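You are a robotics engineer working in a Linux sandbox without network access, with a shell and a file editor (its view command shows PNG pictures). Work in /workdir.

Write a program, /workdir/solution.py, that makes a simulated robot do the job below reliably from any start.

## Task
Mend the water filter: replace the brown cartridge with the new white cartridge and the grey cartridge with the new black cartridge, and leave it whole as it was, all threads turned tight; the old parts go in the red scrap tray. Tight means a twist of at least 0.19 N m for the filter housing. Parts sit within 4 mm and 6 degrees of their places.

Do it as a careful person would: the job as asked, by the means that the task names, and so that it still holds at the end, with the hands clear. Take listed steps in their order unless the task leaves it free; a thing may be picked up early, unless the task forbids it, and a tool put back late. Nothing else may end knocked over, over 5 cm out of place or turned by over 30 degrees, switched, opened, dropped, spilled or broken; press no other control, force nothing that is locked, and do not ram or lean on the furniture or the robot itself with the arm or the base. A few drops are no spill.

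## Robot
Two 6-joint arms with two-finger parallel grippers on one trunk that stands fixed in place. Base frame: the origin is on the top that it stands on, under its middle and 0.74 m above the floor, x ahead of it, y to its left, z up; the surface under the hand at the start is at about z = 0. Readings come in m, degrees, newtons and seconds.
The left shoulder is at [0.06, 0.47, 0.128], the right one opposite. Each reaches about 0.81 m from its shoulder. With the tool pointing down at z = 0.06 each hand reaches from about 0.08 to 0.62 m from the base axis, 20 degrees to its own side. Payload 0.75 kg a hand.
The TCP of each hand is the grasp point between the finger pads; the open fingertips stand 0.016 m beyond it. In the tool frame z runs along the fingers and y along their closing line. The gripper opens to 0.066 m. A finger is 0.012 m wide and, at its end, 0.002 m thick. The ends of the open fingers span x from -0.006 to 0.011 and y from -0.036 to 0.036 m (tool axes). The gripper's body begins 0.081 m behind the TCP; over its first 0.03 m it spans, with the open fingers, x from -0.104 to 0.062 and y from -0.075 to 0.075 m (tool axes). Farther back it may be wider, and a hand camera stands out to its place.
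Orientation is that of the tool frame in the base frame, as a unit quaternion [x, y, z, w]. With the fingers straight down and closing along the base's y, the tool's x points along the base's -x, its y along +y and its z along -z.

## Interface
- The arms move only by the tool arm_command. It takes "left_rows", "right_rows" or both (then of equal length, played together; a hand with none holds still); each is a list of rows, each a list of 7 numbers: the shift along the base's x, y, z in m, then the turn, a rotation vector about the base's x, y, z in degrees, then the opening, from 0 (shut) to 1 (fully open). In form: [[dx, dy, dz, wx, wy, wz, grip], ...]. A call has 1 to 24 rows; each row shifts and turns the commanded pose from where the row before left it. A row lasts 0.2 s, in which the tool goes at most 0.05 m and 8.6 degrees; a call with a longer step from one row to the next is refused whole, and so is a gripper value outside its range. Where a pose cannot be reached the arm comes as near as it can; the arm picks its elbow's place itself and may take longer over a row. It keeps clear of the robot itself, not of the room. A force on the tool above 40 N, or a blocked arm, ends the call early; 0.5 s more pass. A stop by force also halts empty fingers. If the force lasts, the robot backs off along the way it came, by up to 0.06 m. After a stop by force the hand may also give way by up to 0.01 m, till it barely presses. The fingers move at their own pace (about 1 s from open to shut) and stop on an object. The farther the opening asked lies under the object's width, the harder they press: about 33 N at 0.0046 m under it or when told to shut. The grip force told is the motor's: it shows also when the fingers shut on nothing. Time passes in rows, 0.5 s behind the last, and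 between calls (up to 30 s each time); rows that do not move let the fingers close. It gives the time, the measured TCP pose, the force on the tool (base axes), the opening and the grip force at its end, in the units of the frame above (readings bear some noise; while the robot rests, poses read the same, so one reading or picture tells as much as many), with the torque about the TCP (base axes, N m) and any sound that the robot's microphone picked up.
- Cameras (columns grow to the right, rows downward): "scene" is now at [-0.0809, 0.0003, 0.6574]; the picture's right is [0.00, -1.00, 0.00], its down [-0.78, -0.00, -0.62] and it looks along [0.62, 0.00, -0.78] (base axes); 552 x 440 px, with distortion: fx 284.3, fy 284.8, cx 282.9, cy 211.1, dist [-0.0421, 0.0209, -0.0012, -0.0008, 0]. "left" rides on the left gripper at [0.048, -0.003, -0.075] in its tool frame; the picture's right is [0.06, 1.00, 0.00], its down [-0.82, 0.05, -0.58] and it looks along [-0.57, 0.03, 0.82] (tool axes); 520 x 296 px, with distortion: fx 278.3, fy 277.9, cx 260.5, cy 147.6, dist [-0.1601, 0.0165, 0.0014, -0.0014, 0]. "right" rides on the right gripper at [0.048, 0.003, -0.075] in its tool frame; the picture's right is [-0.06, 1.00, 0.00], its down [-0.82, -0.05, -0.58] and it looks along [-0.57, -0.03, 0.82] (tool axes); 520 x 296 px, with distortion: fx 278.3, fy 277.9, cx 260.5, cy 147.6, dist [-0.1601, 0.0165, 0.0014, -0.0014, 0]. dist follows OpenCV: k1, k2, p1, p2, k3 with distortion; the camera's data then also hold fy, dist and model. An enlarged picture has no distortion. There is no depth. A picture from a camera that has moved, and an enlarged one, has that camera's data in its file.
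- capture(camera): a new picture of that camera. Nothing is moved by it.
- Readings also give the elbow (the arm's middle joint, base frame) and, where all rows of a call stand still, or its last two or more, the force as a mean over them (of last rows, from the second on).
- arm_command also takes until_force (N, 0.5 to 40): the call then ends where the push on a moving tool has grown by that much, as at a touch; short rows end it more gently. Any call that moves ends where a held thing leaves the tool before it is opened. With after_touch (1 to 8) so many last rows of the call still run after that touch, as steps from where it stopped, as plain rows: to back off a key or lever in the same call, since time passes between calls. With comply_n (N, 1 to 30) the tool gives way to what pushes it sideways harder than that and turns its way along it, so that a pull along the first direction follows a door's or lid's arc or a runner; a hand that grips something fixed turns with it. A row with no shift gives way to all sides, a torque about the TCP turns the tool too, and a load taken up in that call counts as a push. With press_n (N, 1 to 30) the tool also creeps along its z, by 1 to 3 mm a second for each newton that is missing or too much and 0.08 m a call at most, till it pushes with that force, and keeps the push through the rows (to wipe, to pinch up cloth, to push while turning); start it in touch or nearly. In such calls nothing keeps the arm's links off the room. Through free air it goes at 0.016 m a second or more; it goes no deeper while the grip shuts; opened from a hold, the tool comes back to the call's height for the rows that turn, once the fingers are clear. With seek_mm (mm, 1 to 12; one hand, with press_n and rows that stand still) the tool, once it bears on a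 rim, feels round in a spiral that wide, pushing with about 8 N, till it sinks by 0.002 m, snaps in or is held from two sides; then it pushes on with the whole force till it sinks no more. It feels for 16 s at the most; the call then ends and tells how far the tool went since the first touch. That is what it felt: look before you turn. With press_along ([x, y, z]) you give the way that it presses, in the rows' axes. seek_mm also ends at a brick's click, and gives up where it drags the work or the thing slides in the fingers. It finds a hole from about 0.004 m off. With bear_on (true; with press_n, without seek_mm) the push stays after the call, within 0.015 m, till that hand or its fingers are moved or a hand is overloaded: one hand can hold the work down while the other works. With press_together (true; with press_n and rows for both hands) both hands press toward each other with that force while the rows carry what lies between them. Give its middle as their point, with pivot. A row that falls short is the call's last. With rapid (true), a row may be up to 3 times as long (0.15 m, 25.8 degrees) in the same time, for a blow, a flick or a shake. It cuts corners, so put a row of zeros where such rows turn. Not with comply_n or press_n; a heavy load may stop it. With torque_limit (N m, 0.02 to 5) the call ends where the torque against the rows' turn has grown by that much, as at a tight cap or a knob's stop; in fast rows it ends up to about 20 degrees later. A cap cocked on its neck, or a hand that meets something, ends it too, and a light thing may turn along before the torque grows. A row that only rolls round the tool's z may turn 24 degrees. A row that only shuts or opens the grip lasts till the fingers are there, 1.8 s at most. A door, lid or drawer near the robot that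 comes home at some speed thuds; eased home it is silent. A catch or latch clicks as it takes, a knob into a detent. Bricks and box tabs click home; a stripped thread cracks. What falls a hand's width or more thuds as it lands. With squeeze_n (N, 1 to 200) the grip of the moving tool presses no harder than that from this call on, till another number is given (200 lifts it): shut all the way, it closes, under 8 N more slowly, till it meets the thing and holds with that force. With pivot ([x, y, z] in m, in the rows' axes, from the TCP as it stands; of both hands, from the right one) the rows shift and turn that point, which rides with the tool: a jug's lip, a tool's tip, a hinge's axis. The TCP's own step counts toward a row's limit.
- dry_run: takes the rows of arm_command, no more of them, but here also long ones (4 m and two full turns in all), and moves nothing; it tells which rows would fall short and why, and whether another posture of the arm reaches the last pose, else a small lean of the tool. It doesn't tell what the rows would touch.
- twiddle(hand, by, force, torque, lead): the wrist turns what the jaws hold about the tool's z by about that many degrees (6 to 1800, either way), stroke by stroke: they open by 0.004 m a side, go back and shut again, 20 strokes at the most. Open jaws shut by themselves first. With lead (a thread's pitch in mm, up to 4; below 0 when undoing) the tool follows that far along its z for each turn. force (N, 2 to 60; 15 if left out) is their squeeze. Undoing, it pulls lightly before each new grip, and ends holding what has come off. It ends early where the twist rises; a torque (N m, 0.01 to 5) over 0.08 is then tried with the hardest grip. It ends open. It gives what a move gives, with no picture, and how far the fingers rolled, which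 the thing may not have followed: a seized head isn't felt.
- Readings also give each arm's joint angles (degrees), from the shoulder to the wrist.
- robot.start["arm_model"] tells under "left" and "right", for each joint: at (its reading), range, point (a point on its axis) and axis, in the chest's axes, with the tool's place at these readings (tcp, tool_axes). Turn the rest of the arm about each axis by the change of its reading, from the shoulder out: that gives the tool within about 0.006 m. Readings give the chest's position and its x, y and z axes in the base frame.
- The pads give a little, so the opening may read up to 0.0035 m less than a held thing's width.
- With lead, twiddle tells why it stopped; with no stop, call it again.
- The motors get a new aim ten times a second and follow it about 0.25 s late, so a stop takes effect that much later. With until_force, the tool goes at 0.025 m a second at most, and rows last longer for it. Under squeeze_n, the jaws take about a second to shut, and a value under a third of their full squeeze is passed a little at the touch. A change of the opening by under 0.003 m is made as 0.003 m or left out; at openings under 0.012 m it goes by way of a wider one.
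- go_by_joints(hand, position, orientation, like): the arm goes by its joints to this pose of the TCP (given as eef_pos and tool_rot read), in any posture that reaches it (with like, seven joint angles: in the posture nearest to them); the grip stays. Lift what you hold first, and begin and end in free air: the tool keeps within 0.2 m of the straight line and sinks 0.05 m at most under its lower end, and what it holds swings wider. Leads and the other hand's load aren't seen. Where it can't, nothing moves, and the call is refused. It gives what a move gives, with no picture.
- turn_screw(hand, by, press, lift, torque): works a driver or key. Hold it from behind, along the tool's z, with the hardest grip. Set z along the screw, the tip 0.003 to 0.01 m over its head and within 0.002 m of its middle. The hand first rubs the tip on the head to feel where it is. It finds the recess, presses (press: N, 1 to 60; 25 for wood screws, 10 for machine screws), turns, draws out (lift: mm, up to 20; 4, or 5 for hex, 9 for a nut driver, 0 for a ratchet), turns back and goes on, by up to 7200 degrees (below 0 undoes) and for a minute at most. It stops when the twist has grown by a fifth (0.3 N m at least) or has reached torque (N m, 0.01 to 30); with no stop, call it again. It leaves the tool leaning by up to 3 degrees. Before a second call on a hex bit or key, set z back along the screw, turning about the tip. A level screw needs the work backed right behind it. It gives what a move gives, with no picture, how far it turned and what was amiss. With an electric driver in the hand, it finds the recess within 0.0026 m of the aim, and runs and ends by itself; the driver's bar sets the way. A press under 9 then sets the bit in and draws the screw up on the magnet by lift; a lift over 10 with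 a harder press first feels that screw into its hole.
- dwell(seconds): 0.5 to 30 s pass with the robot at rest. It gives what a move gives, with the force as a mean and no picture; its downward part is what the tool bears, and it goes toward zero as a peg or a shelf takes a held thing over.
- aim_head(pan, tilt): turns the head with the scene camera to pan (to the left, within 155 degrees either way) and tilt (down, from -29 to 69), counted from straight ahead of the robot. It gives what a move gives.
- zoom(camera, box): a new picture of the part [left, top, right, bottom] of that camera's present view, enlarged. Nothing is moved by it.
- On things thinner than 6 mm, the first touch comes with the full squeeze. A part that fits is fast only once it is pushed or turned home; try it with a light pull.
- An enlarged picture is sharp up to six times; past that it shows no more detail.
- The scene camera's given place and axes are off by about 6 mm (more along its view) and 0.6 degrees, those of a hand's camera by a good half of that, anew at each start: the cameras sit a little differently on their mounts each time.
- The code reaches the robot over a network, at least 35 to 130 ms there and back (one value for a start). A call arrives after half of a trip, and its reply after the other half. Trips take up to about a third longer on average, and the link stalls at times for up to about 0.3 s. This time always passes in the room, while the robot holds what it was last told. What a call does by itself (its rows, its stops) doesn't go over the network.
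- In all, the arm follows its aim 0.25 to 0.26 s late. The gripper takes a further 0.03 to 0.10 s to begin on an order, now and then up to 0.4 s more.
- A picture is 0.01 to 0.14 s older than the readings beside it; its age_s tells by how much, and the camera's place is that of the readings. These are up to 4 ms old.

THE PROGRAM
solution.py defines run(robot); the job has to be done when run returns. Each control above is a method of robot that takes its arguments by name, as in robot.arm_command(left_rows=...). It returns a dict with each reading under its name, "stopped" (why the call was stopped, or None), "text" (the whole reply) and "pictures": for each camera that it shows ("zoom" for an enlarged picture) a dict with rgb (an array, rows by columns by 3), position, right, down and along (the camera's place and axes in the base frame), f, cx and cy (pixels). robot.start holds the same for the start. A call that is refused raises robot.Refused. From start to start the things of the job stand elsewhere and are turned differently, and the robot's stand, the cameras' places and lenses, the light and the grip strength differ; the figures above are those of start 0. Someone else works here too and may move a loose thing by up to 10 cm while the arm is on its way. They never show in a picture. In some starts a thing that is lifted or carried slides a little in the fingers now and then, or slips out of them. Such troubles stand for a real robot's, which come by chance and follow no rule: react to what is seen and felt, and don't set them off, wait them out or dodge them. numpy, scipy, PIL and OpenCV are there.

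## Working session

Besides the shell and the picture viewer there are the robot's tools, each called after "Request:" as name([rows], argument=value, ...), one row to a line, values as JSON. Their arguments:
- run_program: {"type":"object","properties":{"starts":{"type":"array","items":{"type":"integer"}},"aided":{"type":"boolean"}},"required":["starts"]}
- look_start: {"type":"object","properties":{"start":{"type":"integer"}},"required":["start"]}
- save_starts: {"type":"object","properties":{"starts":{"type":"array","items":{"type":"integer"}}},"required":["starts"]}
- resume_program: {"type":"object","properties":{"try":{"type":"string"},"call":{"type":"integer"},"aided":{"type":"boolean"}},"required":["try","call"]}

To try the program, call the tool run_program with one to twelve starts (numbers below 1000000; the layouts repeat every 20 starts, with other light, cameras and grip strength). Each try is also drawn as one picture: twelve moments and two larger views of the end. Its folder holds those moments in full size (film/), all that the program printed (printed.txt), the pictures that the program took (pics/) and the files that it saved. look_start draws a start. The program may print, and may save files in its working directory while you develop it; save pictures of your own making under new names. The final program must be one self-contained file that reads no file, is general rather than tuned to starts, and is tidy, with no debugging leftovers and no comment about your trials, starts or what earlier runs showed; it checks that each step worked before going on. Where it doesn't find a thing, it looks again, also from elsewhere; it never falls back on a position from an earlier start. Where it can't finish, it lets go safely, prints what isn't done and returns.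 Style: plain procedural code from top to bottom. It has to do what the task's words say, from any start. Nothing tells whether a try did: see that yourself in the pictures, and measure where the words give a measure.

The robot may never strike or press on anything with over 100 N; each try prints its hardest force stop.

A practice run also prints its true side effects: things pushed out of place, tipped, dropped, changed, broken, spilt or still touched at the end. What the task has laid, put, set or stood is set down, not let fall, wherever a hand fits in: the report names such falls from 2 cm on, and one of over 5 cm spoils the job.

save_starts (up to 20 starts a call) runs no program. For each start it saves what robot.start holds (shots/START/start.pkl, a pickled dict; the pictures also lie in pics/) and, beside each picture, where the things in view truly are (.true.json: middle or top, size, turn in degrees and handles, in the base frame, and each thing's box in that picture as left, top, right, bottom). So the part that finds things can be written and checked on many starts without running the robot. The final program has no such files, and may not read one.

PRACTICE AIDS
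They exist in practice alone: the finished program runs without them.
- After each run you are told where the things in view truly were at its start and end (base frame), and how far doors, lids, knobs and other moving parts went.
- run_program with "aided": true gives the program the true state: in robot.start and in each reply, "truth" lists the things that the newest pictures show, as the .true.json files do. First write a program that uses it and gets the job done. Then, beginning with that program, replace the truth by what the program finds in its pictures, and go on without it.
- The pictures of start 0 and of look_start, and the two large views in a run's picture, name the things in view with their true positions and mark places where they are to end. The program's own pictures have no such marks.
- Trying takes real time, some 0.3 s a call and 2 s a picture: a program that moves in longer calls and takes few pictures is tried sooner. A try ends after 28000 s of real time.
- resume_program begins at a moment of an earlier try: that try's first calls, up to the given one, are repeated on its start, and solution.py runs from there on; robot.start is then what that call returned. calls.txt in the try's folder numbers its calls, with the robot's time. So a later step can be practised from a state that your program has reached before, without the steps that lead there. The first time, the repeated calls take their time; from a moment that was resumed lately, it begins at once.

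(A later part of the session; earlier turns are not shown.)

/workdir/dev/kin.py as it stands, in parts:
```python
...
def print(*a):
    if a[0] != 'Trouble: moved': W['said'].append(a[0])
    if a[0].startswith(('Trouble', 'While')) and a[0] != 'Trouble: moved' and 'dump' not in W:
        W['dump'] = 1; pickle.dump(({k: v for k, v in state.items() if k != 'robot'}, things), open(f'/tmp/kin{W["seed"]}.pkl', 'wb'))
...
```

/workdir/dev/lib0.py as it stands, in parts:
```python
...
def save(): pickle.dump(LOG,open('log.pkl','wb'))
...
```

View /workdir/runs/050_start137/film.png

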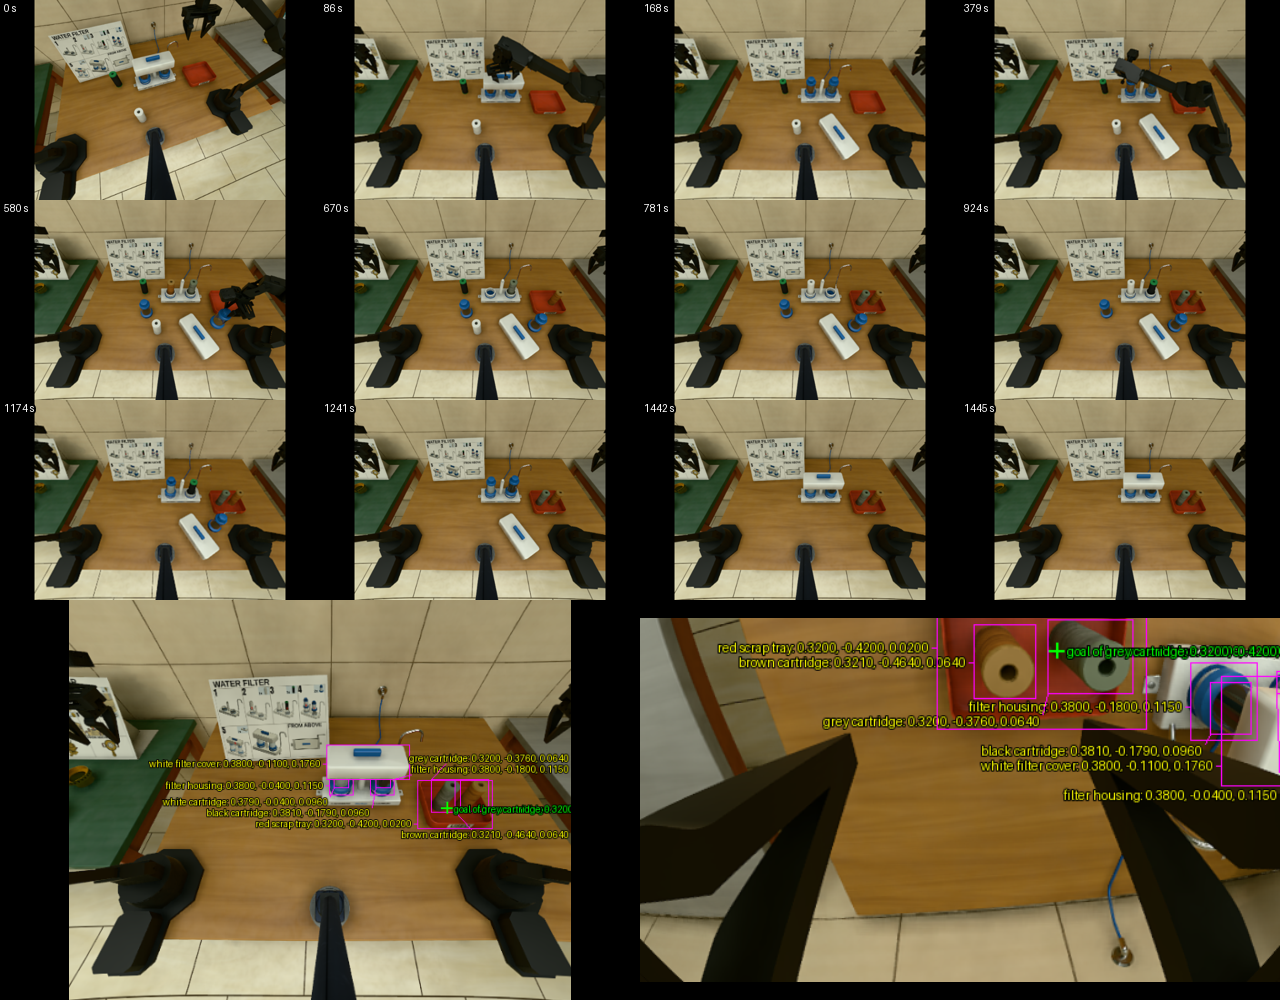

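```bash
cd /workdir && cmp solution.py runs/050_start137/solution.py && echo same; sed -n 1,60p solution.py; grep -n "^def " solution.py | wc -l; sed -n '/^def tighten/,/^def /p' solution.py; sed -n '/^def run/,$p' solution.py
```

```text
same
"""Mends the water filter with two arms.

Each thing is modelled by convex pieces. Matching their outlines to the pictures finds the
things and, at the same time, shows how far the cameras and the joint readings are off. The same
pieces keep the hands and their loads clear of everything else.

Poses are 4 x 4 frames, in metres and radians. A thing's frame lies in the middle of its foot.
"""
import cv2
import numpy as np
from numpy.linalg import inv, norm
from scipy.spatial.transform import Rotation

HANDS = ('left', 'right')
UP = np.array([0.0, 0.0, 1.0])

state = {}   # the robot, its latest readings and what has been learnt of its errors
things = {}  # name -> kind, what it is on (None while it is lost) and its pose on that


class Trouble(Exception):
    """A step did not work."""


# ------------------------------------------------------------------------------------ frames

def frame(place=(0, 0, 0), turn=(0, 0, 0)):
    result = np.eye(4)
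    result[:3, :3] = cv2.Rodrigues(np.array(turn, float))[0]
    result[:3, 3] = place
    return result


def spin(degrees):
    return frame(turn=(0, 0, np.radians(degrees)))


def about(point, turn, shift=0):
    """A turn about a point, then a shift."""
    result = frame(turn=turn)
    result[:3, 3] = point - result[:3, :3] @ point + shift
    return result


def raised(pose, height):
    return frame((0, 0, height)) @ pose


def apply(pose, points):
    return np.asarray(points) @ pose[..., :3, :3].swapaxes(-1, -2) + pose[..., None, :3, 3]


def difference(start, end):
    """The shift and the rotation vector that lead from one pose to the other."""
    return end[:3, 3] - start[:3, 3], Rotation.from_matrix(end[:3, :3] @ start[:3, :3].T).as_rotvec()


def heading_of(pose):
    """By how many degrees a frame's y axis is turned from the base's."""
    return np.degrees(np.arctan2(-pose[0, 1], pose[1, 1]))
146
def tighten(name):
    """Turns a housing down till the twist has risen. Gives whether it is then home."""
    hand, grip, sweep = reach_for_knob(name, -1)
    for _ in range(int(1900 / -sweep)):
        height = on_neck(name, thread_height(name))[2, 3]
        nearly_home = height < HOUSING_TIGHT + 0.0008 - sweep / 360 * THREAD_PITCH
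        stopped = stroke(hand, name, grip, sweep, turn_step=1.6 if nearly_home else 6.1,
                         torque_limit=0.3, expected=['torque'])
        for _ in range(10 if stopped else 0):
            if state['reply'][hand + '_ft_torque'][2] > TIGHTENING:
                break
            turn_hand(hand, grip, -1)
        twist = state['reply'][hand + '_ft_torque'][2]
        set_fingers(hand, 0.066)
        if twist > TIGHTENING:
            break
    is_tight = twist > TIGHTENING and thread_height(name) < HOUSING_TIGHT + 0.0015
    if is_tight:
        on_neck(name, HOUSING_TIGHT)
        things[name]['on'] = 'filter'
    back_off(hand)
    go_home(hand)
    return is_tight


# ------------------------------------------------------------------------------------ the job

def begin(robot):
def run(robot):
    begin(robot)
    for number, (_, step, *arguments) in enumerate(STEPS):
        if not attempt(step, *arguments):
            let_go()
            print('Not done: ' + ', '.join(entry[0] for entry in STEPS[number:]))
            return
    print('The filter is mended.')
```

```bash
cd /workdir && grep -n "^TIGHTENING\|^HOUSING_TIGHT" solution.py; grep -n -i "trial\|start [0-9]\|earlier\|debug\|todo\|pickle\|imwrite\|imread\|import " solution.py; grep -c "print(" solution.py; python3 - <<'E'
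from PIL import Image, ImageDraw
S=[120,121,122,123,124,125,126,127,128,129,130,137]
W=Image.new('RGB',(4*400,3*300))
for i,s in enumerate(S):
    import glob
    f=sorted(glob.glob(f'runs/050_start{s}/film/*'))
    f=[x for x in f if x.endswith(('.png','.jpg'))]
    if i==0: print([x.split('/')[-1] for x in f])
    im=Image.open(f'runs/050_start{s}/film.png').crop((960,400,1280,600)).crop((90,40,250,160)).resize((400,300),Image.LANCZOS)
    ImageDraw.Draw(im).text((4,4),str(s),fill='red')
    W.paste(im,(i%4*400,i//4*300))
W.save('pics/ends050.png')
E
```

```text
160:HOUSING_TIGHT = 0.048
163:TIGHTENING = 0.45      # N m as read, which leaves room for the wrist's friction
9:import cv2
10:import numpy as np
11:from numpy.linalg import inv, norm
12:from scipy.spatial.transform import Rotation
5
['00_0s.png', '01_84s.png', '02_163s.png', '03_295s.png', '04_537s.png', '05_661s.png', '06_822s.png', '07_960s.png', '08_1123s.png', '09_1271s.png', '10_1440s.png', '11_1444s.png']
```

View /workdir/pics/ends050.png

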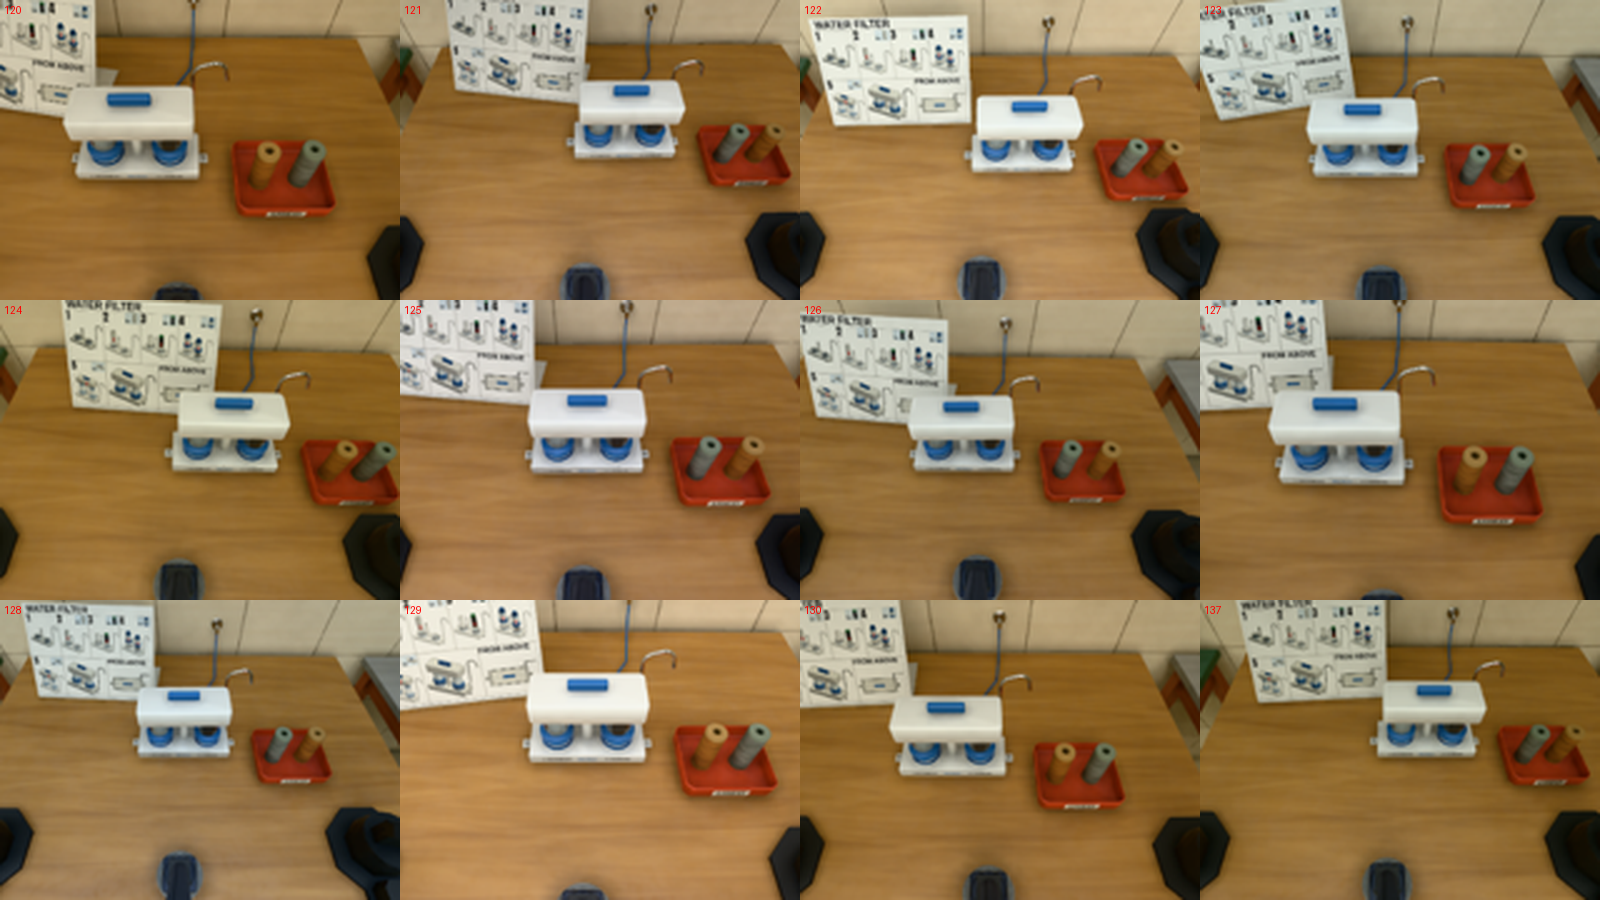

